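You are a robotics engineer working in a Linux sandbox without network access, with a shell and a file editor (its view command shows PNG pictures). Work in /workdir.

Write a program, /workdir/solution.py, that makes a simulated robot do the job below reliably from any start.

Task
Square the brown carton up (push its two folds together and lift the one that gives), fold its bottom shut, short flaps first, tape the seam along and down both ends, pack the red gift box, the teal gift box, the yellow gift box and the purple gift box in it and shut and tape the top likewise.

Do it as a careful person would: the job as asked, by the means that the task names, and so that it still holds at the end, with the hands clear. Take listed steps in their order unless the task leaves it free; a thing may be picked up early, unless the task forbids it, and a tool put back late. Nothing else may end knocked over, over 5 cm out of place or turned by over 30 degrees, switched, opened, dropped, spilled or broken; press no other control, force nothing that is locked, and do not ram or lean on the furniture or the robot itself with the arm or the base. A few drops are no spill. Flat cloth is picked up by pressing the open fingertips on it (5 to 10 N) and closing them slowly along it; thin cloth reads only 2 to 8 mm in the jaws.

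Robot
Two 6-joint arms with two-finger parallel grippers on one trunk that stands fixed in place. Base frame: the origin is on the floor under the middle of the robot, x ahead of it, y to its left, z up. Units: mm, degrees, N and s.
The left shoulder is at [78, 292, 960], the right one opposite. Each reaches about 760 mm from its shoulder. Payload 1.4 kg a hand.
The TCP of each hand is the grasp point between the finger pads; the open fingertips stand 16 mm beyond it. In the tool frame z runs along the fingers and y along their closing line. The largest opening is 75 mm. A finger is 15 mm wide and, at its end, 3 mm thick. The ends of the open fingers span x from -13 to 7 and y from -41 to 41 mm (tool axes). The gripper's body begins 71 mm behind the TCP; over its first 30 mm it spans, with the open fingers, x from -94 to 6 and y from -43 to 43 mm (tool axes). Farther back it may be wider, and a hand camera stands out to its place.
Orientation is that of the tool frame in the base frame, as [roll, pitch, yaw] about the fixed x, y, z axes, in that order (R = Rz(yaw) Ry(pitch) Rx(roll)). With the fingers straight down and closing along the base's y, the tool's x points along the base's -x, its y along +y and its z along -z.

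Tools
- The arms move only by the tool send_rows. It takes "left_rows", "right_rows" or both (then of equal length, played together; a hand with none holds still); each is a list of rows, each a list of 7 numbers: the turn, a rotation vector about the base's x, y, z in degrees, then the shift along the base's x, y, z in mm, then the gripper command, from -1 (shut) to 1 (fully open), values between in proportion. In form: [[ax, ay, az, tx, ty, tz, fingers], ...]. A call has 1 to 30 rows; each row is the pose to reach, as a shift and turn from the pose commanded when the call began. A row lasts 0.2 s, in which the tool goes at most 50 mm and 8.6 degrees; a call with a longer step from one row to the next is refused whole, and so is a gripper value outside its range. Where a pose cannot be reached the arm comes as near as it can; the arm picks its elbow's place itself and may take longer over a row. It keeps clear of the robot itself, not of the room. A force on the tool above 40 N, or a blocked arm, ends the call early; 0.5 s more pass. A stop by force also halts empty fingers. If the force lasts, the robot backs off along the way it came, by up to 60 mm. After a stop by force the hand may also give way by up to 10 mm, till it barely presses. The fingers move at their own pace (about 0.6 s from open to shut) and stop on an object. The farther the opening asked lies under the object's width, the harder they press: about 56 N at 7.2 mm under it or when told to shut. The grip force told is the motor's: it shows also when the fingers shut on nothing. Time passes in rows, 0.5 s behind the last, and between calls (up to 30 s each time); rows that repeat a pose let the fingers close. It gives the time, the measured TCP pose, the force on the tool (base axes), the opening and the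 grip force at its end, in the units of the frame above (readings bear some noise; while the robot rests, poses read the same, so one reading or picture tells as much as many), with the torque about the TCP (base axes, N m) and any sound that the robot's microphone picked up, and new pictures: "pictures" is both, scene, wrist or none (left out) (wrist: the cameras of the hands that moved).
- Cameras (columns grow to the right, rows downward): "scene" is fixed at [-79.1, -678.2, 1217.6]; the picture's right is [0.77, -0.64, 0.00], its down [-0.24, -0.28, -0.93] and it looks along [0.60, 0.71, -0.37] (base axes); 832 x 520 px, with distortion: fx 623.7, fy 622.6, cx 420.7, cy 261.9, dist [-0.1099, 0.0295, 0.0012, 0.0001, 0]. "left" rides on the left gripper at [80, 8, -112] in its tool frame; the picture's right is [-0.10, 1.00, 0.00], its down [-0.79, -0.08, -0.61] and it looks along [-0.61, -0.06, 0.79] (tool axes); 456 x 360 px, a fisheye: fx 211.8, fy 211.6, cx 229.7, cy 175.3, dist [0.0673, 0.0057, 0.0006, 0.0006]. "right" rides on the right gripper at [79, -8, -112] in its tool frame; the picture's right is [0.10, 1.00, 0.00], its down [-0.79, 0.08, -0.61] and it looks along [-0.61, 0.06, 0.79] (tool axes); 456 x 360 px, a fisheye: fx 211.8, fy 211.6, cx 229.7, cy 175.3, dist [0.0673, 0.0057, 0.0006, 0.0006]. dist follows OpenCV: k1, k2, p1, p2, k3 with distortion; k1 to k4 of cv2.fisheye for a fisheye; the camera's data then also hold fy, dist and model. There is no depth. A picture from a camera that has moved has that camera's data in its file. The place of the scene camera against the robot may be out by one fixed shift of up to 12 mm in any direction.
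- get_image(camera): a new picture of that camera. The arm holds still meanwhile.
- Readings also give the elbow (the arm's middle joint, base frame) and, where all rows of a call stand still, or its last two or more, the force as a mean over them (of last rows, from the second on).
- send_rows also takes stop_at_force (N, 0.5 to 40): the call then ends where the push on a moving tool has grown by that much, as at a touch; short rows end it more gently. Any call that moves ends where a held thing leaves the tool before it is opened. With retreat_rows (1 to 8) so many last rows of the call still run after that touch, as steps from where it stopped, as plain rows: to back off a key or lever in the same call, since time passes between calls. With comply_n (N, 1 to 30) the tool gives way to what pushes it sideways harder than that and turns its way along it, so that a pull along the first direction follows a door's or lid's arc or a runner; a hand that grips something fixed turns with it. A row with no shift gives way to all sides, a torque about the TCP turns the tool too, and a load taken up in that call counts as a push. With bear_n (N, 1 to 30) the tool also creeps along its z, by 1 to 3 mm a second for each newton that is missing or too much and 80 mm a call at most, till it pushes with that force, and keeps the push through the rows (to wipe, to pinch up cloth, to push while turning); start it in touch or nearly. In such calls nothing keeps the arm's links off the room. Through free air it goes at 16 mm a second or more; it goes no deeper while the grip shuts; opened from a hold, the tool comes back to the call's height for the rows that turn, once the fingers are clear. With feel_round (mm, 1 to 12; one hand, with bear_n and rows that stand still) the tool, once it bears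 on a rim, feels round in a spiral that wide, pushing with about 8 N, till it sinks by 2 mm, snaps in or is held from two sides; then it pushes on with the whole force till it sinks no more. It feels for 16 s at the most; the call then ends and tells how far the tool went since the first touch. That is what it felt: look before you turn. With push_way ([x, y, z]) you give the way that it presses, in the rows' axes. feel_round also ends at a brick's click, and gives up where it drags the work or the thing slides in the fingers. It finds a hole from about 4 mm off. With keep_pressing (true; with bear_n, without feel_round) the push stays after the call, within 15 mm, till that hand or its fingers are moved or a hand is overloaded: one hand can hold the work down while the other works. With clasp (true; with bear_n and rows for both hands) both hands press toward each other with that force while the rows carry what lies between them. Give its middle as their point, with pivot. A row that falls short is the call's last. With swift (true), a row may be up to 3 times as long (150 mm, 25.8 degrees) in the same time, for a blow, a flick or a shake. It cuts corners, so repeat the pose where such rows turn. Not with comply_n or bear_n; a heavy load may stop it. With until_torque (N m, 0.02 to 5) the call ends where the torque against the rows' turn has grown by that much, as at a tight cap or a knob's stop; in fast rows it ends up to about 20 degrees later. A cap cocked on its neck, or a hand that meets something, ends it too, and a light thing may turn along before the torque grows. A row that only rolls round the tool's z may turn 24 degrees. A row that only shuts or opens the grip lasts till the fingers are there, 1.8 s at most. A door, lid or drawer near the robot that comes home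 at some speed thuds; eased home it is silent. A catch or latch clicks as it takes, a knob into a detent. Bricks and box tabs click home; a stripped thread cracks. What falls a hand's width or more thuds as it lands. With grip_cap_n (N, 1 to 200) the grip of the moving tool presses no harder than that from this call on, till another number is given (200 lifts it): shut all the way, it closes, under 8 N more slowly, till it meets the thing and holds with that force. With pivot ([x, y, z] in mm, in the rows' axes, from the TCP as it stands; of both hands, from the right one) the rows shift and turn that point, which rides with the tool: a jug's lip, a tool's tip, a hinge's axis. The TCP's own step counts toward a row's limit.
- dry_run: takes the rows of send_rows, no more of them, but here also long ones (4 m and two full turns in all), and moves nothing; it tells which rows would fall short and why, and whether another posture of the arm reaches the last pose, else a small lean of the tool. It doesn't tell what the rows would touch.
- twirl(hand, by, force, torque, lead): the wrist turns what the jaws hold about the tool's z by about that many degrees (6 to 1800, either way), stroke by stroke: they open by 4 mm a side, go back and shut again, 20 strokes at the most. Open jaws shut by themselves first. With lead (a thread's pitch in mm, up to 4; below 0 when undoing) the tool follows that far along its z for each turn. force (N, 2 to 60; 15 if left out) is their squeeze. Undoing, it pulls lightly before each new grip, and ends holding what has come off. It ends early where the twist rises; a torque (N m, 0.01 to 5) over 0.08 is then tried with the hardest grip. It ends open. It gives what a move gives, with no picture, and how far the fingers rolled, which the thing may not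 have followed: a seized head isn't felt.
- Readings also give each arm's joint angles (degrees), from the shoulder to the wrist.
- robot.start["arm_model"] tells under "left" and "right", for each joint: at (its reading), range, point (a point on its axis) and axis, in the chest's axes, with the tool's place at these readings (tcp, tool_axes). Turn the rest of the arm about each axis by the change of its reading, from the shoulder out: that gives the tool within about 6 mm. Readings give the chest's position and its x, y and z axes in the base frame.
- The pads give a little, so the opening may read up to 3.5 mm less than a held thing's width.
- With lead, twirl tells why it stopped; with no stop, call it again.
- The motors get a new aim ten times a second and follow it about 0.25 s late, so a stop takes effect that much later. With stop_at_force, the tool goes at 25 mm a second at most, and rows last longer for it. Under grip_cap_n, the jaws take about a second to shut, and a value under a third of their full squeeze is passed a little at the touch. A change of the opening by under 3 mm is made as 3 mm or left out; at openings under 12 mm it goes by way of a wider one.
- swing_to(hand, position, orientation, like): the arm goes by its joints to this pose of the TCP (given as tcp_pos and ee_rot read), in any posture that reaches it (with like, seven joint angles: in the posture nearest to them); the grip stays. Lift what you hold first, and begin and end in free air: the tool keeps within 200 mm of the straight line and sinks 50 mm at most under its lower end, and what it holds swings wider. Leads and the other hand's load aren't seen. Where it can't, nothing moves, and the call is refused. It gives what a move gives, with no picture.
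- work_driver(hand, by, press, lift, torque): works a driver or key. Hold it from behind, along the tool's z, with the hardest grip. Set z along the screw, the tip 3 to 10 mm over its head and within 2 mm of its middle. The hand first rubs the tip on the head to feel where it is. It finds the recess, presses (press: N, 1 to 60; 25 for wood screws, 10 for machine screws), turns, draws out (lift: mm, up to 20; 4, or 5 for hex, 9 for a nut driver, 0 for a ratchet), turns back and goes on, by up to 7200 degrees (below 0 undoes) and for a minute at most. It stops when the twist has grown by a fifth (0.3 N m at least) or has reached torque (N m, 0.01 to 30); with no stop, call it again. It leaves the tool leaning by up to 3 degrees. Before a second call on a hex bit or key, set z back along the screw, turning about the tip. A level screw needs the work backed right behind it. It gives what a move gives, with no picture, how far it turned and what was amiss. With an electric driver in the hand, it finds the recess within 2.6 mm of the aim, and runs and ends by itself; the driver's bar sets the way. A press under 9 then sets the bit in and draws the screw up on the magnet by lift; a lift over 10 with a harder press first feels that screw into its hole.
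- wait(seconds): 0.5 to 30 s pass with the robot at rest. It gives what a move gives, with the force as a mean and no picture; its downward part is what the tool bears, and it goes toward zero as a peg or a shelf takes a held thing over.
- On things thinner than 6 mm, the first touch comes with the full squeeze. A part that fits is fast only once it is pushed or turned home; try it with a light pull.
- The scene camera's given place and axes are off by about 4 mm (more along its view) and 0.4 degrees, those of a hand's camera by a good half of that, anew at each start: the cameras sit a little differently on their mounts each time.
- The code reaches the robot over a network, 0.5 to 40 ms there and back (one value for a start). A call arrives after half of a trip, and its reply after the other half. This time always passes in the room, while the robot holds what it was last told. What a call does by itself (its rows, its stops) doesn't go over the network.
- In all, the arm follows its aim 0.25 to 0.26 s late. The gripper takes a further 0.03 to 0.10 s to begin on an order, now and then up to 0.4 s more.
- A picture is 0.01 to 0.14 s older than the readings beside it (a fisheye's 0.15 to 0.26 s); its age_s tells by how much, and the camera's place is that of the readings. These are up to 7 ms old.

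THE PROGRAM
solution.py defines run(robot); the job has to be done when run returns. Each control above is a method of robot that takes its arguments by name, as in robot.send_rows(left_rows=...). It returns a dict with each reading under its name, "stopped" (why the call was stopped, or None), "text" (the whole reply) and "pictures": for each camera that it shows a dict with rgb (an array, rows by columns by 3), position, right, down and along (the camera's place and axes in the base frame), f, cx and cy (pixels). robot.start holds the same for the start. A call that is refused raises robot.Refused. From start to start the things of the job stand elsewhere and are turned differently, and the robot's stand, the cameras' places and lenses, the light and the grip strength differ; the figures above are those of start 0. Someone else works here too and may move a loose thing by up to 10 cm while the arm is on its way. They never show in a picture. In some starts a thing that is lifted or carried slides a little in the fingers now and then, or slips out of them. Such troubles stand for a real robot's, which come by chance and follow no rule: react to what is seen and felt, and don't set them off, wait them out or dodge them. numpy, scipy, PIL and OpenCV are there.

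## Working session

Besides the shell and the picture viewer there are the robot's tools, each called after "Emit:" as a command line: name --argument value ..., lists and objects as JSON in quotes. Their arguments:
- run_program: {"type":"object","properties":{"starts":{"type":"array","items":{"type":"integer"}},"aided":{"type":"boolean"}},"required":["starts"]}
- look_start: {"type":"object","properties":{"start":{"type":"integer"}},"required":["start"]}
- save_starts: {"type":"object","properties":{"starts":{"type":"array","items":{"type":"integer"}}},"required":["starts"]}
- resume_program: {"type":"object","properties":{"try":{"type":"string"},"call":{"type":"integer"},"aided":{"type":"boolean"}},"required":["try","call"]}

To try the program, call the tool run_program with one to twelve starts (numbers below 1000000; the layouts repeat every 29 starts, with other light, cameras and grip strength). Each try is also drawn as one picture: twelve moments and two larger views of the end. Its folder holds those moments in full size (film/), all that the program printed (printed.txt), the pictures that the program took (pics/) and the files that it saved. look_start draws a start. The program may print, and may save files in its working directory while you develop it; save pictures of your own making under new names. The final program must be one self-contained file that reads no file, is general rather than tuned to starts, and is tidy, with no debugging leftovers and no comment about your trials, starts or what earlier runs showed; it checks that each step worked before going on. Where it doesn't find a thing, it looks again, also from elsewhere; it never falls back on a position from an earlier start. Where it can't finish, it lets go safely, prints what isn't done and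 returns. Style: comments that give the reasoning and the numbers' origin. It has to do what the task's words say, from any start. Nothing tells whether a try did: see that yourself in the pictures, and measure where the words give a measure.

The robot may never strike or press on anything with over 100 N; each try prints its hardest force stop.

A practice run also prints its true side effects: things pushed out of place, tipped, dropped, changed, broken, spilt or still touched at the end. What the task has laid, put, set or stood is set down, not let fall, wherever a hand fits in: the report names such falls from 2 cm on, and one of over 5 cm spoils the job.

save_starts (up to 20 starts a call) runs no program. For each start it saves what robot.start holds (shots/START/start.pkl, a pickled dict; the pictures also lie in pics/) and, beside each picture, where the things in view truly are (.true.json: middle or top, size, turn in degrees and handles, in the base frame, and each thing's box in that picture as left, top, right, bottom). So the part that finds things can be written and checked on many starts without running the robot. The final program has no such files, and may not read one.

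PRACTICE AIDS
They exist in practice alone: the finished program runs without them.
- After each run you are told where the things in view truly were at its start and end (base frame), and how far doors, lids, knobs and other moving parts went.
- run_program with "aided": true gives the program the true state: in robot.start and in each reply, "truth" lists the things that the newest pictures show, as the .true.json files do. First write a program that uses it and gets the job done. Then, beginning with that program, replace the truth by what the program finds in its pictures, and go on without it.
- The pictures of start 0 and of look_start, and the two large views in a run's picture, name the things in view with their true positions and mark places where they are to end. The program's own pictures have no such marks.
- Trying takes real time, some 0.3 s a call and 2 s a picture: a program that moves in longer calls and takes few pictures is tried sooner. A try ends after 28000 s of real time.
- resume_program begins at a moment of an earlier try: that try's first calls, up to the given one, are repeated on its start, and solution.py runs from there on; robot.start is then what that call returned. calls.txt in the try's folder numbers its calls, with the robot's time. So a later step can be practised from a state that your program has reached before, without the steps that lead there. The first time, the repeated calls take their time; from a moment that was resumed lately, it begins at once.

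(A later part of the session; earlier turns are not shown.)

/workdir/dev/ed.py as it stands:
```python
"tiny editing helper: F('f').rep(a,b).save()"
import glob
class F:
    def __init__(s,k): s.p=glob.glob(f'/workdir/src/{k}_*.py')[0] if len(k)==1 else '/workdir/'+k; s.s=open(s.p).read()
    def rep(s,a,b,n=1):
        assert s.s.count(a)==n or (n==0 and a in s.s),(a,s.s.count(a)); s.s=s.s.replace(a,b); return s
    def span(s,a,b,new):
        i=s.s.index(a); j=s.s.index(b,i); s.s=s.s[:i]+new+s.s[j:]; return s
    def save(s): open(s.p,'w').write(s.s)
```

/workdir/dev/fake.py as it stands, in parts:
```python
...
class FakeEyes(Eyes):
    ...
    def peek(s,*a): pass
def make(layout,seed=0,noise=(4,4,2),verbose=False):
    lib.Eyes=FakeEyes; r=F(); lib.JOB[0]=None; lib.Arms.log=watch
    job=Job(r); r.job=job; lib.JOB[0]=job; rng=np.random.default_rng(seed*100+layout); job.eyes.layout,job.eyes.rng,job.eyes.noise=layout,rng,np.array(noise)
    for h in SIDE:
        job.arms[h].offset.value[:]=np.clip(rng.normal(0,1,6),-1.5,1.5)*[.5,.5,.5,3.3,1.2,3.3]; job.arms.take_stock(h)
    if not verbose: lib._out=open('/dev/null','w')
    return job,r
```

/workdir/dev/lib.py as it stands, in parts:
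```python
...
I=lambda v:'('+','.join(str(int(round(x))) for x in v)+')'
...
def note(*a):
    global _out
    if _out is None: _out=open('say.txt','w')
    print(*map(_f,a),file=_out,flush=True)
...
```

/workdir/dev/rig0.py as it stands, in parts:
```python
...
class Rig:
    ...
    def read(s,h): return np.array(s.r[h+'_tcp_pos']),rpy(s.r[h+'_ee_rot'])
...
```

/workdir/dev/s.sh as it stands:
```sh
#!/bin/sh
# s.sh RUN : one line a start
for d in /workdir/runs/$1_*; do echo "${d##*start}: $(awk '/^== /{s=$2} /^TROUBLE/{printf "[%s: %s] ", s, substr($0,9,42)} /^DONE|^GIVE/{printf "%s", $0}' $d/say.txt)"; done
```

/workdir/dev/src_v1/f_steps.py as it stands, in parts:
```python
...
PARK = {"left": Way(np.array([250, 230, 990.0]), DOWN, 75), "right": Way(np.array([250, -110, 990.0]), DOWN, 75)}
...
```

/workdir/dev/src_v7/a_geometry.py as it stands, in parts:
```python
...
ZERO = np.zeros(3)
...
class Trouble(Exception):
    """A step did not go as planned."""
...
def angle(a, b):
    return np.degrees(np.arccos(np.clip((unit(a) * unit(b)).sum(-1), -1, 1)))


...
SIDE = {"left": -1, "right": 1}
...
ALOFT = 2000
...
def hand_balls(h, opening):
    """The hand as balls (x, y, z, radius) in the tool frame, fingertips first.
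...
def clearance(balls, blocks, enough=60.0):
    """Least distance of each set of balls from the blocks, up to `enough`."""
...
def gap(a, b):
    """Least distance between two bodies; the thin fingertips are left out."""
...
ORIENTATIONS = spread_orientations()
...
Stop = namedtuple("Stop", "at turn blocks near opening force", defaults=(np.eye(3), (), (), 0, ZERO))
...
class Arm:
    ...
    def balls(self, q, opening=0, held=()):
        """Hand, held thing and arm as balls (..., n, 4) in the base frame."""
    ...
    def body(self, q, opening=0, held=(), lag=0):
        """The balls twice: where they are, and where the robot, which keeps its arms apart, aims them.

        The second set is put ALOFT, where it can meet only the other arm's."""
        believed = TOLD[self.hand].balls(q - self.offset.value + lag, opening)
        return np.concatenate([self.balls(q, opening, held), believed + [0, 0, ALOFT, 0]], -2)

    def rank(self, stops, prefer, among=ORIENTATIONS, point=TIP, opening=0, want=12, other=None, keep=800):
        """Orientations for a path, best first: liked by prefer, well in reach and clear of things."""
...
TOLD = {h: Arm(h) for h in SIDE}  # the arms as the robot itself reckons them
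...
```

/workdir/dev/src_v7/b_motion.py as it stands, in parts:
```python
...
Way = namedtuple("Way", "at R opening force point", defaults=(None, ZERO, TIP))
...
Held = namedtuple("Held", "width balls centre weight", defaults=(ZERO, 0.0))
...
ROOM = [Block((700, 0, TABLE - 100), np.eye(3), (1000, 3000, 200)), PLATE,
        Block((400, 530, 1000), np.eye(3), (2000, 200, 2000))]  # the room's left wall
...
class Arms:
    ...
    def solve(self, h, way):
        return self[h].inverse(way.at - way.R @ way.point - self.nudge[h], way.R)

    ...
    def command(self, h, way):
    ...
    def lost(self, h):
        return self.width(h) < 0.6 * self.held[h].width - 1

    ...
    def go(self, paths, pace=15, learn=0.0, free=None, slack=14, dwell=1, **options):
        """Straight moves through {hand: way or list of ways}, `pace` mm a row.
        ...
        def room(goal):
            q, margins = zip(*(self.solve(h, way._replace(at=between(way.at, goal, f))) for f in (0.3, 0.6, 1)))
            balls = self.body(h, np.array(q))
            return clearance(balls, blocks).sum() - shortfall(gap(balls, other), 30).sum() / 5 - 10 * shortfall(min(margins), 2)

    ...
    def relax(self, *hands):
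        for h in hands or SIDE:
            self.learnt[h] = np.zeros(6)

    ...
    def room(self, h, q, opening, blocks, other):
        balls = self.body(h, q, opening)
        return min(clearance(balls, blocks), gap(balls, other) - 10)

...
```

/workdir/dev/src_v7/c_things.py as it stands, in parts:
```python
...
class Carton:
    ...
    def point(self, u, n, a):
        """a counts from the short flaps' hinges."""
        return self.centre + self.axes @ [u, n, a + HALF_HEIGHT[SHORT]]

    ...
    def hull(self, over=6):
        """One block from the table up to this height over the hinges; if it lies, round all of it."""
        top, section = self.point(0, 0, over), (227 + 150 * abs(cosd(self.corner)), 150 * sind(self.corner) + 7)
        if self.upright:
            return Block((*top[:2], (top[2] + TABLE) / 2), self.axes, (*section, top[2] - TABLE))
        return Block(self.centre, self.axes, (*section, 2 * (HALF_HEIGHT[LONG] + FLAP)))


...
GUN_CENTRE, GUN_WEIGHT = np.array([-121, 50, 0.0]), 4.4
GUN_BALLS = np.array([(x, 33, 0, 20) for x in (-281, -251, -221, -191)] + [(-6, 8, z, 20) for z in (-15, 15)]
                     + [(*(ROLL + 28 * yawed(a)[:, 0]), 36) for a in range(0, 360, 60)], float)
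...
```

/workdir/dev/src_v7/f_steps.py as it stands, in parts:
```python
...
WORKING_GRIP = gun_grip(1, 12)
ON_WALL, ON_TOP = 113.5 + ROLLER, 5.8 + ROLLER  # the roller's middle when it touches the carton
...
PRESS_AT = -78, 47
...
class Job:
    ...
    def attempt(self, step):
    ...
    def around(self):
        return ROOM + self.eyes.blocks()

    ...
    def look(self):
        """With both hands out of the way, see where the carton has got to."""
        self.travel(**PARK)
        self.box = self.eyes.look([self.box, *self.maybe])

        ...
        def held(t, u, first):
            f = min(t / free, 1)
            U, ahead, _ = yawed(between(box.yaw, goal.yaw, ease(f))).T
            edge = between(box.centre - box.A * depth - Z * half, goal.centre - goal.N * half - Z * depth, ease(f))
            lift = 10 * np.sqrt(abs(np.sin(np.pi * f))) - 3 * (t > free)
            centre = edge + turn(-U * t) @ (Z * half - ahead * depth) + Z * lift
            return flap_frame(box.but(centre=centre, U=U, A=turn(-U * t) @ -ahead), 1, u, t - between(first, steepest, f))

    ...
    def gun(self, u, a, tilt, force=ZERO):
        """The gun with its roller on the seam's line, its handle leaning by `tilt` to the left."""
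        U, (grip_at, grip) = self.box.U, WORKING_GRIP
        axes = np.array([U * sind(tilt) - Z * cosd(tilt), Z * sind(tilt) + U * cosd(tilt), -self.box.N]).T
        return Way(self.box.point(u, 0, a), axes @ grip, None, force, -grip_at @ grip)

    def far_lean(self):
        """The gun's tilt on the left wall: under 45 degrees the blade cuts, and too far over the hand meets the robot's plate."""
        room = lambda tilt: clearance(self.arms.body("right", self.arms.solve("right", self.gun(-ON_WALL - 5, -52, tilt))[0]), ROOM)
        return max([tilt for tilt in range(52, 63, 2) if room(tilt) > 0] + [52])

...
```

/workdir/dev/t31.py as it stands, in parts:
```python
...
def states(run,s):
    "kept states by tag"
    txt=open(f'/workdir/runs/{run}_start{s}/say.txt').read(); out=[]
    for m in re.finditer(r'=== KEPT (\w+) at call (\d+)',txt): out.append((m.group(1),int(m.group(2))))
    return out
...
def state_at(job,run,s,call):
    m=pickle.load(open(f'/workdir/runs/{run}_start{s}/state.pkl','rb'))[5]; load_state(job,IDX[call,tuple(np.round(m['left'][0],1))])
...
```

```bash
cd /workdir/dev; cat > t41.py <<'E'
from t31 import *
import sys
S=[207,232,250,178,238,259,224,206]
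for s in S[int(sys.argv[1])::2]:
    K=[k for k in states('100',s) if k[0] in('long2','toplong')]
    for (tag,c) in K[:2]:
        job,r=make(4); state_at(job,'100',s,c); A=job.arms; A.relax(); A.nudge=dict.fromkeys(SIDE,ZERO); b=job.box; U=b.U; gun=job.gun; A.opening['right']=22
        g,G=WORKING_GRIP; A.held['right']=Held(22,np.c_[(GUN_BALLS[:,:3]-g)@G,GUN_BALLS[:,3]],(GUN_CENTRE-g)@G,GUN_WEIGHT); lean=job.far_lean()
        along = [gun(u, ON_TOP, tilt, -U - 7 * Z) for u, tilt in ((5, 12), (-35, 26), (-65, 40), (-90, lean - 4))]
        corner=[gun(-105, ON_TOP, lean, -U - 6 * Z), gun(-ON_WALL, ON_TOP - 6, lean, -U - 4*Z), gun(-ON_WALL - 8, -10, lean, -Z)]
        down = [gun(-ON_WALL, -50, lean, 6 * U), gun(-ON_WALL - 8, -50, 24, 3 * U), gun(-ON_WALL - 25, -45, 40)]
        stops = [Stop(b.point(*PRESS_AT, a), blocks=job.around(), near=[b.hull()], force=-push * Z) for a, push in ((6, 13), (45, 0))]
        best = A["left"].rank(stops, lambda G: (angle(G[..., 2], -Z) - 40) ** 2 / 300, ORIENTATIONS[ORIENTATIONS[:, 2, 0] < 0], other=A.along("right", along + corner+down), want=15, keep=1500)
        R=best.R[0]; W=along[-1:]+corner+[gun(-ON_WALL,-12,lean,2.5*U-Z)]
        out=[]
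        for F in (15,9):
            cl=A.command('left',Way(b.point(*PRESS_AT,6),R,0,-F*Z)); bl=TOLD['left'].balls(cl,0)
            out.append(I([gap(bl,TOLD['right'].balls(A.command('right',x),22)) for x in W]))
        print(s,tag,round(best.room[0]),lean,'pitch',round(90-angle(R[:,2],-Z)),I(100*R[:,2]@b.axes),*out)
E
(python3 t41.py 0 & python3 t41.py 1; wait) 2>&1 | tail -20
```

```text
232 long2 12 62 pitch 28 (57,-67,-47) (46,36,28,35,44) (52,41,32,40,50)
232 toplong 8 58 pitch 28 (63,-62,-47) (40,25,13,20,34) (46,31,18,26,39)
178 long2 9 62 pitch 21 (73,-58,-36) (50,34,19,22,35) (55,38,23,26,40)
178 toplong 8 58 pitch 28 (64,-61,-47) (39,24,11,18,31) (44,29,16,24,37)
259 long2 12 62 pitch 28 (56,-68,-47) (49,43,39,44,50) (52,45,40,46,53)
259 toplong 8 58 pitch 31 (65,-56,-52) (34,23,14,21,31) (39,27,18,26,37)
206 long2 10 62 pitch 28 (58,-66,-47) (41,32,25,32,41) (46,37,29,36,47)
206 toplong 9 58 pitch 28 (62,-63,-47) (36,24,14,22,33) (41,30,19,27,39)
207 long2 9 62 pitch 21 (73,-58,-36) (52,36,21,24,38) (58,41,25,29,43)
207 toplong 7 58 pitch 31 (67,-54,-52) (39,22,8,15,29) (45,28,14,21,34)
250 long2 7 62 pitch 21 (73,-57,-36) (35,20,9,12,22) (38,22,11,14,25)
250 toplong 8 58 pitch 26 (72,-54,-44) (30,17,8,13,23) (33,20,10,17,27)
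238 long2 10 62 pitch 26 (68,-59,-44) (54,44,36,42,51) (59,48,39,46,56)
238 toplong 8 58 pitch 31 (65,-56,-52) (46,32,19,25,38) (52,38,24,31,43)
224 long2 10 62 pitch 26 (67,-60,-44) (55,47,42,46,51) (57,49,43,48,54)
224 toplong 8 58 pitch 31 (65,-55,-52) (38,25,16,22,33) (43,30,19,26,38)
```

```bash
cd /workdir/dev; python3 - <<'E'
s=open('t41.py').read()
i=s.index("        out=[]")
s=s[:i]+'''        out=[]
        cl=A.command('left',Way(b.point(*PRESS_AT,6),R,0,-6*Z)); bl=TOLD['left'].balls(cl,0)
        for e in (0,6,12):
            W=[gun(-105, ON_TOP, lean+e, -U - 6 * Z), gun(-ON_WALL+2, ON_TOP - 6, lean+e, -U - 4*Z), gun(-ON_WALL - 8, -10, lean+e/2, -Z)]
            out.append(I([gap(bl,TOLD['right'].balls(A.command('right',x),22)) for x in W])+f"m{min(A.solve('right',x)[1] for x in W):.0f}")
        print(s,tag,round(best.room[0]),lean,*out)
'''
open('t42.py','w').write(s)
E
(python3 t42.py 0 & python3 t42.py 1; wait) 2>&1 | tail -20
```

```text
207 long2 9 62 (46,31,33)m44 (48,36,36)m43 (57,48,42)m41
207 toplong 7 58 (34,20,27)m39 (38,28,31)m37 (45,34,32)m31
250 long2 7 62 (26,14,17)m42 (28,19,21)m41 (38,27,26)m38
250 toplong 8 58 (24,14,20)m35 (29,19,22)m33 (35,27,25)m27
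238 long2 10 62 (51,42,49)m38 (58,50,52)m37 (67,59,56)m35
238 toplong 8 58 (43,30,36)m39 (48,37,39)m36 (55,45,41)m31
224 long2 10 62 (50,44,49)m36 (55,49,51)m34 (61,55,53)m32
224 toplong 8 58 (33,23,30)m35 (38,28,32)m32 (45,36,35)m27
232 long2 12 62 (45,36,43)m37 (51,42,45)m35 (58,51,48)m33
232 toplong 8 58 (36,24,31)m38 (42,32,36)m36 (50,40,37)m30
178 long2 9 62 (43,28,31)m44 (45,33,33)m43 (54,45,39)m41
178 toplong 8 58 (34,22,28)m39 (39,28,32)m36 (46,36,35)m31
259 long2 12 62 (47,42,47)m37 (54,46,48)m36 (59,55,52)m34
259 toplong 8 58 (31,22,29)m35 (39,27,30)m32 (45,37,34)m26
206 long2 10 62 (40,32,39)m36 (48,37,40)m35 (54,48,45)m33
206 toplong 9 58 (34,24,31)m38 (41,29,32)m35 (48,40,37)m30
```

```bash
cd /workdir/dev; python3 - <<'E'
s=open('t41.py').read()
s=s.replace("corner=[gun(-105, ON_TOP, lean, -U - 6 * Z), gun(-ON_WALL, ON_TOP - 6, lean, -U - 4*Z), gun(-ON_WALL - 8, -10, lean, -Z)]","corner=[gun(-105, ON_TOP, lean+10, -U - 5 * Z), gun(-ON_WALL, ON_TOP - 6, lean+14, -U - 2.5*Z), gun(-ON_WALL - 10, -10, lean+10, -Z)]").replace("(-90, lean - 4)","(-90, lean)")
i=s.index("        out=[]")
s=s[:i]+'''        cl=A.command('left',Way(b.point(*PRESS_AT,6),R,0,-15*Z)); bl=TOLD['left'].balls(cl,0)
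        Bs=[A.body('right',A.solve('right',x)[0],22) for x in W]; real=[x[x[:,2]<ALOFT] for x in Bs]
        print(s,tag,round(best.room[0]),lean,I([gap(bl,TOLD['right'].balls(A.command('right',x),22)) for x in W]),'room',I([clearance(x,job.around()) for x in real]),'cmd',I([clearance(TOLD['right'].balls(A.command('right',x),22),ROOM) for x in W]),'box',I([clearance(x[len(hand_balls('right',22))+1:],[b.hull()]) for x in real]),f"m{min(A.solve('right',x)[1] for x in W):.0f}")
'''
open('t42.py','w').write(s)
E
grep -n "GUN_BALLS =" -A4 ../src/c_things.py; (python3 t42.py 0 & python3 t42.py 1; wait) 2>&1 | tail -20
```

```text
127:GUN_BALLS = np.array([(x, 33, 0, 20) for x in (-281, -251, -221, -191)] + [(-6, 8, z, 20) for z in (-15, 15)]
128-                     + [(*(ROLL + 28 * yawed(a)[:, 0]), 36) for a in range(0, 360, 60)], float)
129-
130-
131-def gun_frame(gun):
232 long2 13 62 (44,43,43,44,42) room (60,60,56,47,60) cmd (60,60,60,60,60) box (2,2,2,5,-7) m32
232 toplong 10 58 (29,24,18,22,23) room (60,36,13,9,47) cmd (60,41,23,20,56) box (2,2,2,5,-7) m29
178 long2 10 62 (36,26,19,21,24) room (60,60,60,60,60) cmd (60,60,60,60,60) box (2,2,2,6,-6) m38
178 toplong 10 58 (31,26,20,24,26) room (60,36,12,8,46) cmd (60,39,21,18,53) box (2,2,1,3,-9) m30
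259 long2 13 62 (55,56,55,58,54) room (60,60,55,46,60) cmd (60,60,60,60,60) box (2,2,2,6,-6) m33
259 toplong 10 58 (28,25,23,26,26) room (60,36,13,9,47) cmd (60,42,24,21,57) box (2,2,1,4,-8) m25
206 long2 13 62 (40,40,41,43,39) room (60,60,56,47,60) cmd (60,60,60,60,60) box (2,2,1,4,-8) m32
206 toplong 10 58 (31,28,27,30,28) room (60,36,13,8,47) cmd (60,39,20,18,53) box (2,2,0,2,-10) m29
207 long2 10 62 (38,29,22,25,27) room (60,60,60,60,60) cmd (60,60,60,60,60) box (2,2,2,5,-7) m39
207 toplong 8 58 (27,21,13,17,20) room (60,36,12,8,46) cmd (60,38,20,18,54) box (2,2,1,3,-9) m30
250 long2 10 62 (29,23,18,19,20) room (60,60,60,60,60) cmd (60,60,60,60,60) box (2,2,2,5,-7) m36
250 toplong 10 58 (24,18,14,16,18) room (60,37,14,9,47) cmd (60,43,25,22,58) box (2,2,2,5,-7) m26
238 long2 12 62 (43,42,42,44,42) room (60,60,56,47,60) cmd (60,60,60,59,60) box (2,2,2,6,-6) m34
238 toplong 10 58 (36,30,25,28,29) room (60,34,11,6,46) cmd (60,34,15,13,49) box (2,2,2,5,-7) m29
224 long2 12 62 (44,44,45,46,43) room (60,60,56,47,60) cmd (60,60,60,60,60) box (2,2,2,5,-7) m31
224 toplong 10 58 (32,27,23,25,27) room (60,37,13,9,47) cmd (60,44,26,23,57) box (2,2,1,3,-9) m26
```

```bash
cd /workdir/dev; python3 - <<'E'
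from ed import F
f=F('f')
f.rep('''    def line_up(self):''','''    def round_edge(self):
        """The gun's ways round the top's left edge. It leans farther there, so that the hand passes under the left elbow."""
        U, lean = self.box.U, self.far_lean()
        return [self.gun(u, a, lean + more, -pull * U - push * Z)
                for u, a, more, pull, push in ((-105, ON_TOP, 10, 1, 5), (-ON_WALL, ON_TOP - 6, 13, 1, 2.5), (-ON_WALL - 10, -10, 7, 0, 1))]

    def line_up(self):''')
f.rep("(-90, lean - 4))]","(-90, lean))]")
f.rep("down = [gun(-ON_WALL - 10, -10, lean), gun(-ON_WALL, -50, lean, 6 * U),","down = [*self.round_edge(), gun(-ON_WALL, -50, lean, 6 * U),")
f.rep('''        arms.go({"right": [gun(-105, ON_TOP, lean, -U - 5 * Z), gun(-ON_WALL, ON_TOP - 6, lean, -U - Z), gun(-ON_WALL - 10, -10, lean, -Z)]}, pace=6)
''','''        arms.go({"left": [pressing._replace(force=-10 * Z)] * 3, "right": self.round_edge()}, pace=7)  # pressing less, the left elbow aims higher
''')
f.rep('''        arms.go({"right": gun(-ON_WALL, -12, lean, 2.5 * U - Z)}, pace=6, learn=0.6, free={"right": U})  # higher, it would roll back over the corner
''','''        both = {"left": Z, "right": U}
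        arms.go({"right": gun(-ON_WALL - 10, -12, lean, -Z)}, pace=7)
        arms.go({"left": pressing}, pace=9)
        arms.go({"right": gun(-ON_WALL, -12, lean, 2.5 * U - Z)}, pace=6, learn=0.6, free=both)  # higher, it would roll back over the corner
''')
f.save()
E
grep -n "def tape_off" -A24 ../src/f_steps.py
```

```text
791:    def tape_off(self):
792-        """Roll down the left wall; returns the sounds of that."""
793-        arms, U, gun, pressing, lean = self.arms, self.box.U, self.gun, self.arms.way["left"], self.far_lean()
794-        arms.nudge["right"] = arms.nudge["right"] + Z * (arms.way["right"].at - arms.at("right"))[2]  # the roller is known to be on the top
795-        arms.go({"left": [pressing._replace(force=-10 * Z)] * 3, "right": self.round_edge()}, pace=7)  # pressing less, the left elbow aims higher
796-        self.eyes.peek()  # DEV
797-        both = {"left": Z, "right": U}
798-        arms.go({"right": gun(-ON_WALL - 10, -12, lean, -Z)}, pace=7)
799-        arms.go({"left": pressing}, pace=9)
800-        arms.go({"right": gun(-ON_WALL, -12, lean, 2.5 * U - Z)}, pace=6, learn=0.6, free=both)  # higher, it would roll back over the corner
801-        self.follow(-1)
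802-        arms.listen()
803-        arms.go({"left": pressing._replace(force=pressing.force - 2.5 * U), "right": gun(-ON_WALL, -14, lean, 6 * U - Z)}, pace=6, learn=0.5, free={"left": Z, "right": U}, slack=26)
804-        self.eyes.peek()  # DEV
805-        for a in (-32, -50):
806-            arms.go({"right": gun(-ON_WALL, a, lean, 6 * U - Z)}, pace=6, learn=0.5, free={"right": U})
807-            self.eyes.peek()  # DEV
808-        return arms.listen()
809-
810-    def cut(self):
811-        """At the foot of the left wall, the gun is raised till its blade cuts the tape."""
812-        arms, gun, left = self.arms, self.gun, self.arms.way["left"]._replace(force=ZERO)
813-        for out, a, tilt, push in ((3, -50, 36, 4), (8, -50, 24, 3), (8, -62, 24, 3), (14, -66, 12, 2)):
814-            arms.go({"right": gun(-ON_WALL - out, a, tilt, push * self.box.U)}, pace=9)
815-            if "snap" in arms.listen():
```

```bash
cd /workdir/dev; python3 - <<'E'
from ed import F
f=F('f')
f.rep('''        arms.go({"left": [pressing._replace(force=-10 * Z)] * 3, "right": self.round_edge()}, pace=7)  # pressing less, the left elbow aims higher
''','''        lighter = pressing._replace(force=-10 * Z)  # then the left elbow is aimed higher
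        arms.go({"left": [lighter, lighter, pressing], "right": self.round_edge()}, pace=7)
''')
f.rep('''        both = {"left": Z, "right": U}
        arms.go({"right": gun(-ON_WALL - 10, -12, lean, -Z)}, pace=7)
        arms.go({"left": pressing}, pace=9)
        arms.go({"right": gun(-ON_WALL, -12, lean, 2.5 * U - Z)}, pace=6, learn=0.6, free=both)''','''        arms.go({"right": gun(-ON_WALL, -12, lean, 2.5 * U - Z)}, pace=6, learn=0.6, free={"right": U})''')
f.rep("WORKING_GRIP[0] @ WORKING_GRIP[1]) > 14","WORKING_GRIP[0] @ WORKING_GRIP[1]) > 20")
f.save()
E
cat ../src/e_eyes.py
```

```text
# ---------------------------------------------------------------- finding the things

PARK = {"left": Way(np.array([250, 230, 990.0]), DOWN, 75), "right": Way(np.array([250, -110, 990.0]), DOWN, 75)}
ASIDE = {"left": Way(np.array([240, 335, 985.0]), DOWN), "right": Way(np.array([250, -360, 990.0]), DOWN)}

# Postures from which the hand's camera sees the middle of the table. They lie as far apart in
# every joint as can be, so that the pictures tell the joints' offsets apart.
SURVEY = {"left": [(59, -18, 124, 50, 118, -30), (23, 27, 87, 29, 85, -105), (21, 37, 56, 79, 84, -107), (62, 71, 29, 71, 160, -98),
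                   (63, 29, 107, -8, 109, 108), (8, 25, 124, -25, 32, 104), (-6, 62, 51, 77, 15, 70), (-8, -6, 129, 34, 25, 82)],
          "right": [(-10, -12, 110, 70, 85, -20), (-34, -11, 114, 64, 69, -109), (-23, 39, 64, 76, 72, -80), (45, 42, 84, 36, 159, -99),
                    (65, 35, 72, 79, 135, -95), (51, -15, 129, 44, 115, 105), (14, 25, 102, 41, 52, 97), (-32, 44, 95, 23, 10, 104)]}
UNSEEN = [Block((700, 0, TABLE), np.eye(3), (1000, 3000, 200)), Block((800, -130, 860), np.eye(3), (330, 700, 260))]  # before the first look
BOARDS = {"gift": (200, 200), "tape": (329, 159)}


# The shapes as pictures show them: the dark rims of flat things are lost in their shadows, and a gift's edges are rounded.

def flat_shape(x, y, yaw):
    return Carton.lying(x, y, yaw, FLAT).faces()


def gift_shape(x, y, yaw, z, tipped):
    return gift_blocks(Place(np.array([x, y, z]), yaw, tipped), GIFT - 1.4)


def red_parts(origin, axes):
    """Of the gun: the hub's disc, as six crossed strips, and the handle."""
    hub = [Block(origin + axes @ (ROLL + [0, 1.5, 24.5]), axes @ yawed(a), (75.5, 20.2, 1)) for a in range(0, 180, 30)]
    return hub + [Block(origin + axes @ [-229, 32, -2], axes, (126, 19, 30))]


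def gun_shape(x, y, yaw, z, _):
    return red_parts(*gun_frame(Place(np.array([x, y, z]), yaw)))


def loose_thing(name, place):
    """A gift or the gun, to be fitted."""
    shape, colour = (gun_shape, "red") if name == "gun" else (gift_shape, name)
    return Thing(shape, colour, (*place.foot[:2], place.yaw, place.foot[2], place.tipped), (15, 15, 10, 0, 0))


def place_of(thing):
    x, y, yaw, z, tipped = thing.pose.value
    return Place(np.array([x, y, z]), yaw, tipped)


def card_shape(x, y, yaw):
    """The card with the instructions: an A3 sheet that leans back."""
    axes = yawed(yaw) @ about(1, 30)
    return [Block(np.array([x, y, TABLE + 5]) + axes[:, 2] * 148.5, axes, (3, 420, 297))]


def board_shape(name):
    return lambda x, y, yaw: [Block((x, y, ON_BOARD - 0.75), yawed(yaw), (*BOARDS[name], 1.5))]


def board_block(name, x, y, yaw):
    return Block((x, y, TABLE + 4), yawed(yaw), (*BOARDS[name], 8))


def facing(views, x, y, span, count=4):
    """The pictures that show this part of the table best."""
    spots = np.array([(x + a * span[0], y + b * span[1], TABLE + 40) for a in np.linspace(-1, 1, 7) for b in np.linspace(-1, 1, 7)])
    return sorted(views, key=lambda v: -(sample(v.usable, v.project(spots)) * v.lens["f"] ** 0.5 / norm(spots - v.position)).sum())[:count]


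def locate(views, thing, tries, others=(), free=()):
    """Seeks a thing in ever wider (span, turns, step) until it is found."""
    start = thing.pose.value.copy()
    for span, turns, step in tries:
        thing.pose = Guess(start, thing.pose.spread)
        search(facing(views, *start[:2], span), thing, span, turns, step)
        refine(facing(views, *thing.pose.value[:2], (50, 50), 5), [thing], [thing.pose, *free], others)
        note('  locate', thing.colour, thing.pose.value, round(100 * thing.fit), thing.seen)  # DEV
        if thing.found():
            return True
    return False


class Eyes:
    """Knows where the things are."""

    def __init__(self, robot, arms):
        self.robot, self.arms = robot, arms
        pictures = robot.start["pictures"]
        self.cameras = {h: Camera(pictures[h], arms[h], TOLD[h].forward(arms.reading(h))) for h in SIDE}
        self.cameras["scene"] = Camera(pictures["scene"])
        self.places = {}  # of the gun and the gifts, while they are on the table
        self.missing = set()  # those of them that have been dropped, or were not where they should be
        self.boards, self.card, self.edge = {}, [], None

    def blocks(self, but_for=None):
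        loose = [(gun_blocks if name == "gun" else gift_blocks)(place) for name, place in self.places.items() if name != but_for]
        return sum(loose, [*self.boards.values(), *self.card])

    def take(self, name, of_held=False):
        arms, camera = self.arms, self.cameras[name]
        picture, joints = self.robot.get_image(camera=name)["pictures"][name], None
        if camera.arm:  # the picture's own pose is newer than the last readings
            position, axes = told_pose(picture)
            R = axes @ camera.axes.T
            joints = arms.joints(name) - arms[name].offset.value + TOLD[name].inverse(position - R @ camera.position, R)[0] - arms.reading(name)
        taken(self, name, picture, joints)  # DEV
        balls = np.vstack([arms.body(h) if h == name and not of_held else arms[h].body(arms.joints(h), arms.width(h)) for h in SIDE])
        return View(camera, picture, joints, balls[balls[:, 2] < ALOFT] + [0, 0, 0, 3])

    def tour(self, blocks):
        """Pictures from those of the survey's postures that the blocks leave free; the first and the last are the fixed camera's."""
        arms = self.arms
        arms.travel(PARK, blocks)
        views = [self.take(name) for name in ("scene", "right", "left")]
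        for h in SIDE:
            for q in np.array(SURVEY[h], float):
                if clearance(arms.body(h, q, 75), blocks) > 10:
                    arms.travel({h: Way(*arms[h].forward(q), 75, point=ZERO), OTHER[h]: ASIDE[OTHER[h]]}, blocks)
                    views.append(self.take(h))
        arms.travel(PARK, blocks)
        return views + [self.take("scene")]

    def survey(self):
        """Calibrates arms and cameras on the flat carton, then finds everything else; returns the carton."""
        missing = ["flat carton"]
        for _ in range(3):
            views = self.tour(ROOM + UNSEEN)
            flat = Thing(flat_shape, "brown", (480, -110, -60))
            if not any(locate([v], flat, [((150, 170), range(-88, 90, 4), 10)], free=[v.camera.error]) for v in views[:3]):
                continue
            after = Thing(flat_shape, "brown", flat.pose.value)
            refine(views[-1:], [after], [after.pose])
            if after.found() and norm(after.pose.value - flat.pose.value) < 4 or not after.sought:  # nobody has moved it meanwhile
                missing = self.study(views[:-1], flat)
                if not missing:
                    return Carton.lying(*flat.pose.value, FLAT)
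        raise Trouble("not to be seen: " + ", ".join(missing))

    def study(self, views, flat):
        """Returns the names of the things that it doesn't find."""
        calibration = [g for camera in self.cameras.values() for g in camera.guesses()] + [v.stray for v in views]
        for doubt in 1, 0.3:
            for view in views[1:]:
                align(view, [flat], doubt)
            refine(views, [flat], [flat.pose, *calibration], reaches=(8, 6, 4))

        # Each search starts on the side of the table where the thing is laid out, and then widens.
        left, right = Place(np.array([500, 150, ON_BOARD]), 0), Place(np.array([580, -480, ON_BOARD]), 0)
        things = {name: loose_thing(name, right if name == "gun" else left) for name in (*GIFTS, "gun")}
        for span, name in product([(200, 180), (200, 180), (260, 600)], GIFTS):  # the second time it is known which gift hides which
            if not things[name].found():
                others = [b for other in GIFTS if other != name and things[other].fit > 0.25 for b in things[other].blocks()]
                things[name] = loose_thing(name, left)
                locate(views, things[name], [(span, range(0, 90, 18), 7)], others)
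        locate(views, things["gun"], [((180, 150), range(-24, 25, 6), 8), ((260, 300), range(-180, 180, 8), 8)])
        if not all(t.found() for t in things.values()):
            return [name for name, t in things.items() if not t.found()]
        x, y, yaw = things["gun"].pose.value[:3]
        things["tape"] = Thing(board_shape("tape"), "brown", (x - 36 * cosd(yaw), y - 36 * sind(yaw), yaw))
        things["gift"] = Thing(board_shape("gift"), "brown", (*np.mean([things[name].pose.value[:2] for name in GIFTS], 0), 0))
        things["card"] = Thing(card_shape, "white", (780, -130, 0))
        gun = gun_blocks(place_of(things["gun"]))
        tall = gun + [b for name in GIFTS for b in things[name].blocks()]
        locate(views, things["tape"], [((40, 40), range(-12, 13, 4), 8), ((130, 130), range(-32, 33, 4), 8)], tall)
        locate(views, things["gift"], [((60, 60), range(0, 90, 5), 8), ((160, 160), range(0, 90, 5), 8)], tall)
        locate(views, things["card"], [((170, 240), range(-24, 25, 4), 12)], tall)

        sharp = [flat] + [things[name] for name in (*GIFTS, *BOARDS)]
        refine(views, sharp, [t.pose for t in sharp] + calibration, gun, (5, 3, 3))
        refine(views, [things["gun"]], [things["gun"].pose], reaches=(4, 3))
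        # A low fixed camera sees the boards' rims, which mislead it: so it is fitted once more without them.
        refine(views[:1], [flat] + [things[name] for name in (*GIFTS, "gun")], [views[0].camera.error], reaches=(14, 10, 6, 3))
        self.places = {name: place_of(things[name]) for name in (*GIFTS, "gun")}
        self.boards = {name: board_block(name, *things[name].pose.value) for name in BOARDS}
        self.card = things["card"].blocks()
        self.edge = self.table_edge(views, flat)
        report(self, views, flat, things)  # DEV
        return []

    def table_edge(self, views, flat):
        """The front edge runs along y, where the table's grey ends most sharply."""
        x, y = np.meshgrid(np.arange(520, 180, -4.0), np.arange(-700, 380, 8.0), indexing="ij")
        spots = np.stack([x, y, np.full_like(x, TABLE)], -1)
        bare = clearance(dots(spots)[:, :, None], self.blocks() + flat.blocks()) > 12
        weights = [sample(v.usable, v.project(spots)) * bare for v in views]
        grey = sum(w * sample(v.colour("grey"), v.project(spots)) for v, w in zip(views, weights)).sum(1) / (sum(weights).sum(1) + 1e-6)
        return x[np.convolve(grey, [-1] * 4 + [1] * 4, "valid").argmax() + 4, 0] + 2

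    def ground(self, place):
        """The place at the height of what is under it."""
        x, y, _ = place.foot
        return place._replace(foot=np.array([x, y, ON_BOARD if clearance(np.array([(x, y, TABLE + 4, 0)]), self.boards.values()) < 0 else TABLE]))

    def carton_thing(self, box, spread):
        return Thing(lambda *pose: box.posed(*pose).faces(), "brown", box.pose(), spread)

    def find_carton(self, views, guesses):
        """The guess that fits best, put where the pictures show it; the first guess is the likeliest."""
        best = (0, None)
        for attempt in ((28, 28), range(-9, 10, 3), 7), ((150, 150), range(-88, 90, 6), 10):
            for k, guess in enumerate(guesses):
                thing = self.carton_thing(guess, (15, 15, 8, *guess.looseness()))
                locate(views, thing, [attempt], self.blocks(), [v.stray for v in views])
                best = max(best, (thing.fit * (thing.seen > 40) - 0.04 * (k > 0), guess.posed(*thing.pose.value)), key=lambda b: b[0])
            if best[0] > 0.7:
                break
        seen(self, best, views)  # DEV
        return best[1] if best[0] > 0.5 else None

    def find_loose(self, views, name, box):
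        """Sees whether a gift or the gun is in its place, or else near it. What is hidden is taken to be there still."""
        place, others, missing = self.places[name], box.blocks() + self.blocks(name), name in self.missing

        def fitted(thing):
            near = facing(views, *thing.pose.value[:2], (50, 50), 6)
            refine(near, [thing], [thing.pose] + [v.stray for v in near], others, (6, 3))
            return thing

        best = fitted(loose_thing(name, place))
        note('check', name, best.pose.value - best.pose.mean, round(100 * best.fit), best.seen)  # DEV
        if missing or best.fit < 0.5 and best.sought > 25:
            # The old place has the benefit of the doubt, and so has a gift that stands.
            shapes = [(0, range(-90, 91, 6), 0)] if name == "gun" else [(0, range(-45, 45, 15), 0), (90, range(-90, 90, 15), 0.15)]
            bar = best.fit + (0.05 if missing else 0.25)
            for tipped, turns, handicap in shapes if missing else shapes[:1]:
                thing = loose_thing(name, place._replace(tipped=tipped))
                locate(views, thing, [((150, 150), turns, 6)], others)
                thing.pose.value[3] = thing.pose.mean[3] = self.ground(place_of(thing)).foot[2]
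                if fitted(thing).found() and thing.fit - handicap > bar:
                    best, bar = thing, thing.fit - handicap
            note('FOUND', name, best.pose.value, round(100 * best.fit), best.seen)  # DEV
        if best.found() and (missing or best.fit > 0.6 and apart(*place[:2], *place_of(best)[:2]) > 18):
            self.places[name] = place_of(best)
            self.missing.discard(name)

    def look(self, guesses):
        """Finds the carton and sees to the other things: from where the hands are, and from all round if one is missing."""
        views = self.views = [self.take(name) for name in ("scene", "right", "left")]
        box = self.find_carton(views, guesses)
        if not box or self.missing:
            views = self.tour(ROOM + UNSEEN + self.blocks() + [guess.hull(FLAP) for guess in ([box] if box else guesses)])
            box = box or self.find_carton(views, guesses)
        if not box:
            raise Trouble("the carton is not to be seen")
        for name in self.places:
            self.find_loose(views, name, box)
        if self.missing:
            raise Trouble("not to be seen: " + ", ".join(self.missing))
        return box

    def close_look(self, h, name, box):
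        """The place of a gift or the gun as the hand over it sees it."""
        thing = loose_thing(name, self.places[name])
        refine([self.take(h)], [thing], [thing.pose], box.blocks() + self.blocks(name))
        note('close', name, thing.pose.value - thing.pose.mean, round(100 * thing.fit), thing.seen, thing.sought)  # DEV
        draw(f'close{CALL[0]}.png', 1, 1.5)  # DEV
        if thing.sought > 15:
            if thing.fit < 0.4 or norm(thing.pose.value - thing.pose.mean) > 18:
                self.missing.add(name)
                raise Trouble(f"not where it was: {name}")
            self.places[name] = place_of(thing)
        return self.places[name]

    def sight(self, hands, box):
        """A close look at the carton, which corrects these hands' places against it."""
        views = self.views = [self.take(h) for h in hands]
        for view in views:
            view.stray.spread[:] = np.repeat([0.25, 3.5], 3)
        thing = self.carton_thing(box, (0, 0, 0.5, *np.divide(box.looseness(), 4)))
        refine(views, [thing], [thing.pose] + [v.stray for v in views], self.blocks(), (8, 5, 3))
        note('sight', *[v.stray.value[3:] for v in views], round(100 * thing.fit), thing.seen)  # DEV
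        draw(f'sight{CALL[0]}.png', len(views), 1.5)  # DEV
        if thing.sought > 30 and thing.fit < 0.5:
            raise Trouble("the carton is not where it was")
        for h, view in zip(hands, views):
            self.arms.nudge[h] = view.stray.value[3:]

    def gun_in_hand(self, grip):
        """What has become of this grip, if the hand's camera sees it: the gun can slide between the pads, and its weight can turn it."""
        view = self.take("right", of_held=True)
        p, R = self.arms["right"].forward(view.joints + self.arms["right"].offset.value)
        slid = lambda x, y, z, pivot: (grip[0] + [x, y, z], about(1, -pivot) @ grip[1])

        def shape(*pose):
            at, axes = slid(*pose)
            return red_parts(p - R @ axes.T @ at, R @ axes.T)

        def score(pose):
            points, normals = rim(view, shape(*pose))
            return view.contrast("hub", points - 5 * normals, points + 5 * normals) if len(points) else 0

        gun = Thing(shape, "hub", max(product(range(-24, 25, 8), [0], range(0, 33, 8), range(-6, 49, 6)), key=score), (8, 2, 8, 6))
        refine([view], [gun], [gun.pose], reaches=(12, 8, 5, 3, 3))
        note('in hand', gun.pose.value, round(100 * gun.fit), gun.seen)  # DEV
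        draw(f'hand{CALL[0]}.png', 1, 1.5)  # DEV
        return slid(*gun.pose.value) if gun.found() and gun.fit > 0.6 else None

    def band_offset(self, origin, axes, box):
        """How far along its axis the held gun's roller is from where it is thought to be.

        The last sight, along the seam, shows the band of tape that runs from the roller to the roll."""
        def shape(offset, skew):
            turned = axes @ about(1, skew)
            return [Block(origin + axes[:, 2] * offset - turned[:, 0] * 70, turned, (130, 16, 48))]

        band = Thing(shape, "tape", (0, 0), (10, 3))
        refine(self.views, [band], [band.pose], box.blocks(), (12, 8, 4, 3))
        note('band', band.pose.value, round(100 * band.fit), band.seen)  # DEV
        return band.pose.value[0] * (band.seen > 10)

    def slot_is_empty(self, h, name, top, box):
        """Whether this hand's camera has a clear view of where the gift's top should be, and doesn't see its colour there."""
        view = self.take(h)
        spots = np.array([top + box.axes @ [u, n, 0] for u, n in product(range(-24, 25, 6), repeat=2)])
        uv, rays = view.project(spots), spots - view.position
        clear = sample(view.usable, uv) * (hits(view.position, unit(rays), box.blocks()) > norm(rays))
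        note('inside', name, 100 * clear.mean(), 100 * clear @ sample(view.colour(name), uv) / (clear.sum() + 1e-6))  # DEV
        return clear.mean() > 0.5 and clear @ sample(view.colour(name), uv) < 0.05 * clear.sum()

    def seam_is_bare(self, box):
        """Whether the last look shows most of the seam without tape, which is twice as far from grey as the card beside it."""
        spots = np.array([[box.point(u, n, 6) for n in (-10, 10, -50, 50)] for u in range(-96, 97, 32)])
        best = np.zeros(len(spots))
        for view in self.views:
            chroma, usable = (sample(image, view.project(spots)) for image in (view.chroma, view.usable))
            best = np.maximum(best, chroma[:, :2].sum(1) / (chroma[:, 2:].sum(1) + 1e-6) * (usable.min(1) > 0.9))
        note('tape', best)  # DEV
        return ((0 < best) & (best < 1.15)).sum() > 4
```

```bash
cd /workdir; for r in 090 091 092 093 094 095 096 097 098 099 100; do ls -d runs/${r}_* >/dev/null 2>&1 && dev/s.sh $r | sed "s/^/$r /"; done | grep "not where" | cut -c1-200; head -c 1500 runs/100_start178/printed.txt; ls runs/100_start178 | head -20
```

```text
090 145: [pack1: not where it was: teal] GIVE UP too many tries
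090 156: [tape: not where it was: gun] [tape: not where it was: gun] [tape: not where it was: gun] [tape: not where it was: gun] GIVE UP not to be seen: gun
090 157: [tape: not where it was: gun] [pack1: not where it was: teal] [pack1: something is in the right hand's way] [pack1: something is in the right hand's way] [pack1: a grip has missed] [pack1: no
090 163: [pack2: not where it was: yellow] DONE
096 157: [pack1: not where it was: teal] 
097 183: [pack0: not where it was: red] DONE
099 206: [tape: something is in the right hand's way] [tape: something is in the right hand's way] [pack0: not where it was: red] DONE
099 224: [tape: something is in the right hand's way] [tape: something is in the right hand's way] [tape: something is in the right hand's way] [pack1: not where it was: teal] DONE
100 178: [pack1: not where it was: teal] DONE
100 206: [pack3: not where it was: purple] DONE
100 249: [tape2: not where it was: gun] DONE
100 259: [pack0: not where it was: red] DONE
Trouble: not where it was: teal
calls.txt
close206.jpg
close209.jpg
close221.jpg
close224.jpg
close332.jpg
close335.jpg
close352.jpg
close356.jpg
close373.jpg
close376.jpg
close401.jpg
close405.jpg
close453.jpg
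close456.jpg
close471.jpg
close475.jpg
close492.jpg
close495.jpg
close520.jpgawk: fatal: cannot open file `/workdir/runs/098_start178/say.txt' for reading: No such file or directory
```

```bash
cd /workdir/dev; python3 - <<'E'
from ed import F
f=F('f')
f.span('''    def attempt(self, step):''','''        arms = self.arms
        for h in [h for h in self.carried if arms.lost(h)]:''','''    def attempt(self, step):
        """Does a step and looks at the result. After trouble with either, the hands let go and it looks again."""
        self.maybe = []
        for action in step, *[self.let_go] * 4:
            try:
                action()
                return self.look()
            except Trouble as trouble:
                print("Trouble:", trouble)
                note('TROUBLE', trouble); self.eyes.peek('scene', 'right', 'left')  # DEV
        raise Trouble("the trouble lasts")

    def let_go(self):
        """Stop pushing, back off, and put back what the hands still carry."""
''')
f.rep("for step in self.let_go, self.return_gun, partial(self.travel, **PARK):","for step in self.let_go, self.let_go, self.return_gun, partial(self.travel, **PARK):")
f.save()
E
grep -n "def attempt" -A24 ../src/f_steps.py; cat ed.py; cat ../src/c_things.py
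```

```text
136:    def attempt(self, step):
137-        """Does a step and looks at the result. After trouble with either, the hands let go and it looks again."""
138-        self.maybe = []
139-        for action in step, *[self.let_go] * 4:
140-            try:
141-                action()
142-                return self.look()
143-            except Trouble as trouble:
144-                print("Trouble:", trouble)
145-                note('TROUBLE', trouble); self.eyes.peek('scene', 'right', 'left')  # DEV
146-        raise Trouble("the trouble lasts")
147-
148-    def let_go(self):
149-        """Stop pushing, back off, and put back what the hands still carry."""
150-        arms = self.arms
151-        for h in [h for h in self.carried if arms.lost(h)]:
152-            name, place, _ = self.carried.pop(h)
153-            below = arms.pose(h)[0] + arms.pose(h)[1] @ arms.held[h].centre
154-            arms.held[h] = NOTHING
155-            if name in GIFTS and all(np.abs(self.box.local(below)[:2]) < np.flip(INSIDE) / 2 - 15):  # it has fallen in
156-                self.filled[name] = SLOTS[len(self.filled)]
157-            else:
158-                self.eyes.places[name] = self.eyes.ground(place._replace(foot=below))
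159-                self.eyes.missing.add(name)
160-        arms.relax()
"tiny editing helper: F('f').rep(a,b).save()"
import glob
class F:
    def __init__(s,k): s.p=glob.glob(f'/workdir/src/{k}_*.py')[0] if len(k)==1 else '/workdir/'+k; s.s=open(s.p).read()
    def rep(s,a,b,n=1):
        assert s.s.count(a)==n or (n==0 and a in s.s),(a,s.s.count(a)); s.s=s.s.replace(a,b); return s
    def span(s,a,b,new):
        i=s.s.index(a); j=s.s.index(b,i); s.s=s.s[:i]+new+s.s[j:]; return s
    def save(s): open(s.p,'w').write(s.s)
# ---------------------------------------------------------------- the things of the job

SHORT, LONG = 0, 1
BOARD = 3.5  # thickness of the carton's card
FLAP = 76.4  # from hinge to edge
INSIDE = (150, 220)  # length of the short and the long walls
HALF_HEIGHT = (46.7, 50.7)  # the long walls are taller, so that their flaps lie on the short ones
FLAT = 2.1  # corner angle of the flat carton: the card's thickness keeps it from 0
SIDES = [(SHORT, -1), (SHORT, 1), (LONG, -1), (LONG, 1)]


class Carton:
    """The carton as a hinged model.

    U runs along the seam, to the right; A points to the end that is worked on; N = A x U points
    away from the robot when it stands, and up when it lies. `corner` is 90 when it is square.
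    `flaps` and `under` are the fold angles, in the order of SIDES, at that end and the other."""

    def __init__(self, centre, U, A=Z, corner=90.0, flaps=(0,) * 4, under=(0,) * 4):
        self.centre, self.U, self.A, self.N = np.array(centre, float), U, A, np.cross(A, U)
        self.corner, self.flaps, self.under = corner, flaps, under
        self.axes = np.array([U, self.N, A]).T
        self.yaw, self.upright, self.sealed = heading(U), A[2] > 0.5, under[0] > 45

    @classmethod
    def standing(cls, x, y, yaw, corner=90.0, sealed=False, flaps=(0,) * 4):
        """On its upright flaps, or on its sealed bottom."""
        height = HALF_HEIGHT[LONG] + (BOARD / 2 if sealed else FLAP)
        return cls((x, y, TABLE + height), yawed(yaw)[:, 0], Z, corner, flaps, (90 * sealed,) * 4)

    @classmethod
    def lying(cls, x, y, yaw, corner=90.0, sealed=False):
        """On a long wall, whose middle is at x, y, with the end to work on toward the robot."""
        U, ahead, _ = yawed(yaw).T
        centre = np.array([x, y, TABLE + BOARD]) + INSIDE[SHORT] / 2 * (U * cosd(corner) + Z * sind(corner))
        return cls(centre, U, -ahead, corner, under=(90 * sealed,) * 4)

    def but(self, **changes):
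        return Carton(**{key: changes.get(key, getattr(self, key)) for key in ("centre", "U", "A", "corner", "flaps", "under")})

    def pose(self):
        x, y, _ = self.centre if self.upright else self.wall(LONG, -1)[0]
        return x, y, self.yaw, self.corner, *self.flaps

    def posed(self, x, y, yaw, corner, *flaps):
        return (Carton.standing if self.upright else Carton.lying)(x, y, yaw, corner, self.sealed).but(flaps=flaps)

    def looseness(self):
        """By how much the corner and the flaps may be off."""
        if self.corner < 15:
            return 3 * (self.corner > FLAT), 0, 0, 0, 0
        return 1.5 if self.sealed else 12, *[10 if 10 < f < 80 else 5 for f in self.flaps]

    def point(self, u, n, a):
        """a counts from the short flaps' hinges."""
        return self.centre + self.axes @ [u, n, a + HALF_HEIGHT[SHORT]]

    def local(self, p):
        return (p - self.point(0, 0, 0)) @ self.axes

    def wall(self, kind, sign):
        """Its middle, its direction and its outward normal."""
        slant = self.U * cosd(self.corner) + self.N * sind(self.corner)
        along, across = (slant, self.U * INSIDE[LONG]) if kind == SHORT else (self.U, slant * INSIDE[SHORT])
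        out = sign * unit(across - along * (across @ along))
        return self.centre + sign * across / 2 + out * BOARD / 2, along, out

    def flap(self, kind, sign, fold, end=1):
        """The middle of its hinge, its direction from there, and the normal of its outer face."""
        middle, _, out = self.wall(kind, sign)
        A = end * self.A
        return middle + A * HALF_HEIGHT[kind], A * cosd(fold) - out * sind(fold), out * cosd(fold) + A * sind(fold)

    def panel(self, kind, sign, fold, end=1):
        hinge, outward, normal = self.flap(kind, sign, fold, end)
        return Block(hinge + outward * FLAP / 2, np.array([self.wall(kind, sign)[1], outward, normal]).T, (INSIDE[kind] - 6, FLAP, BOARD))

    def panels(self):
        """{(end, kind, sign): Block}; end 0 is the wall."""
        panels = {}
        for k, (kind, sign) in enumerate(SIDES):
            middle, along, out = self.wall(kind, sign)
            panels[0, kind, sign] = Block(middle, np.array([along, self.A, out]).T, (INSIDE[kind], 2 * HALF_HEIGHT[kind], BOARD))
            for end, folds in ((1, self.flaps), (-1, self.under)):
                panels[end, kind, sign] = self.panel(kind, sign, folds[k], end)
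        return panels

    def blocks(self, *but_for):
        return [block for key, block in self.panels().items() if key not in but_for]

    def faces(self):
        """The blocks as pictures show them: when it lies flat, its dark rims are lost in their shadows."""
        return [Block(b.centre + 1.25 * Z, b.axes, 2 * b.half - [0, 1, 2.5]) if self.corner < 10 else b for b in self.blocks()]

    def hull(self, over=6):
        """One block from the table up to this height over the hinges; if it lies, round all of it."""
        top, section = self.point(0, 0, over), (227 + 150 * abs(cosd(self.corner)), 150 * sind(self.corner) + 7)
        if self.upright:
            return Block((*top[:2], (top[2] + TABLE) / 2), self.axes, (*section, top[2] - TABLE))
        return Block(self.centre, self.axes, (*section, 2 * (HALF_HEIGHT[LONG] + FLAP)))


GIFTS = ("red", "teal", "yellow", "purple")
GIFT = np.array([54, 54, 76.0])
ON_BOARD = TABLE + 8

# Where a gift or the gun is: the middle of its foot, its yaw, and 90 for a gift that lies on its side.
Place = namedtuple("Place", "foot yaw tipped", defaults=(0,))


def gift_pose(gift, up=0):
    """The middle of its bottom, and its axes."""
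    axes = yawed(gift.yaw) @ about(1, gift.tipped)
    return gift.foot + Z * (GIFT[0 if gift.tipped else 2] / 2 + up) - axes[:, 2] * GIFT[2] / 2, axes


def gift_blocks(gift, size=GIFT):
    bottom, axes = gift_pose(gift)
    return [Block(bottom + axes[:, 2] * GIFT[2] / 2, axes, size)]


# The tape gun in its own frame: the origin is the roller's middle, x runs from the handle to the
# nose, y from the roller's side to the roll's. It lies with z up.
ROLL = np.array([-104.5, 57.5, 0])  # middle of the roll of tape, whose radius is 55
ROLLER = 12.5  # radius
GUN_CENTRE, GUN_WEIGHT = np.array([-121, 50, 0.0]), 4.4
GUN_BALLS = np.array([(x, 33, 0, 20) for x in (-281, -251, -221, -191)] + [(-6, 8, z, 20) for z in (-15, 15)]
                     + [(*(ROLL + 28 * yawed(a)[:, 0]), 36) for a in range(0, 360, 60)], float)


def gun_frame(gun):
    """Origin and axes of a lying gun, whose Place is that of its roll."""
    axes = yawed(gun.yaw)
    return gun.foot + Z * 29 - axes @ ROLL, axes


def gun_blocks(gun):
    origin, axes = gun_frame(gun)
    return ([Block(origin + axes @ [-232, 33, 0], axes, (126, 22, 36)), Block(origin + axes @ [-16, 10, 0], axes, (60, 50, 58))]
            + [Block(origin + axes @ ROLL, axes @ yawed(a), (102, 43, 58)) for a in (0, 45, 90, 135)])
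```

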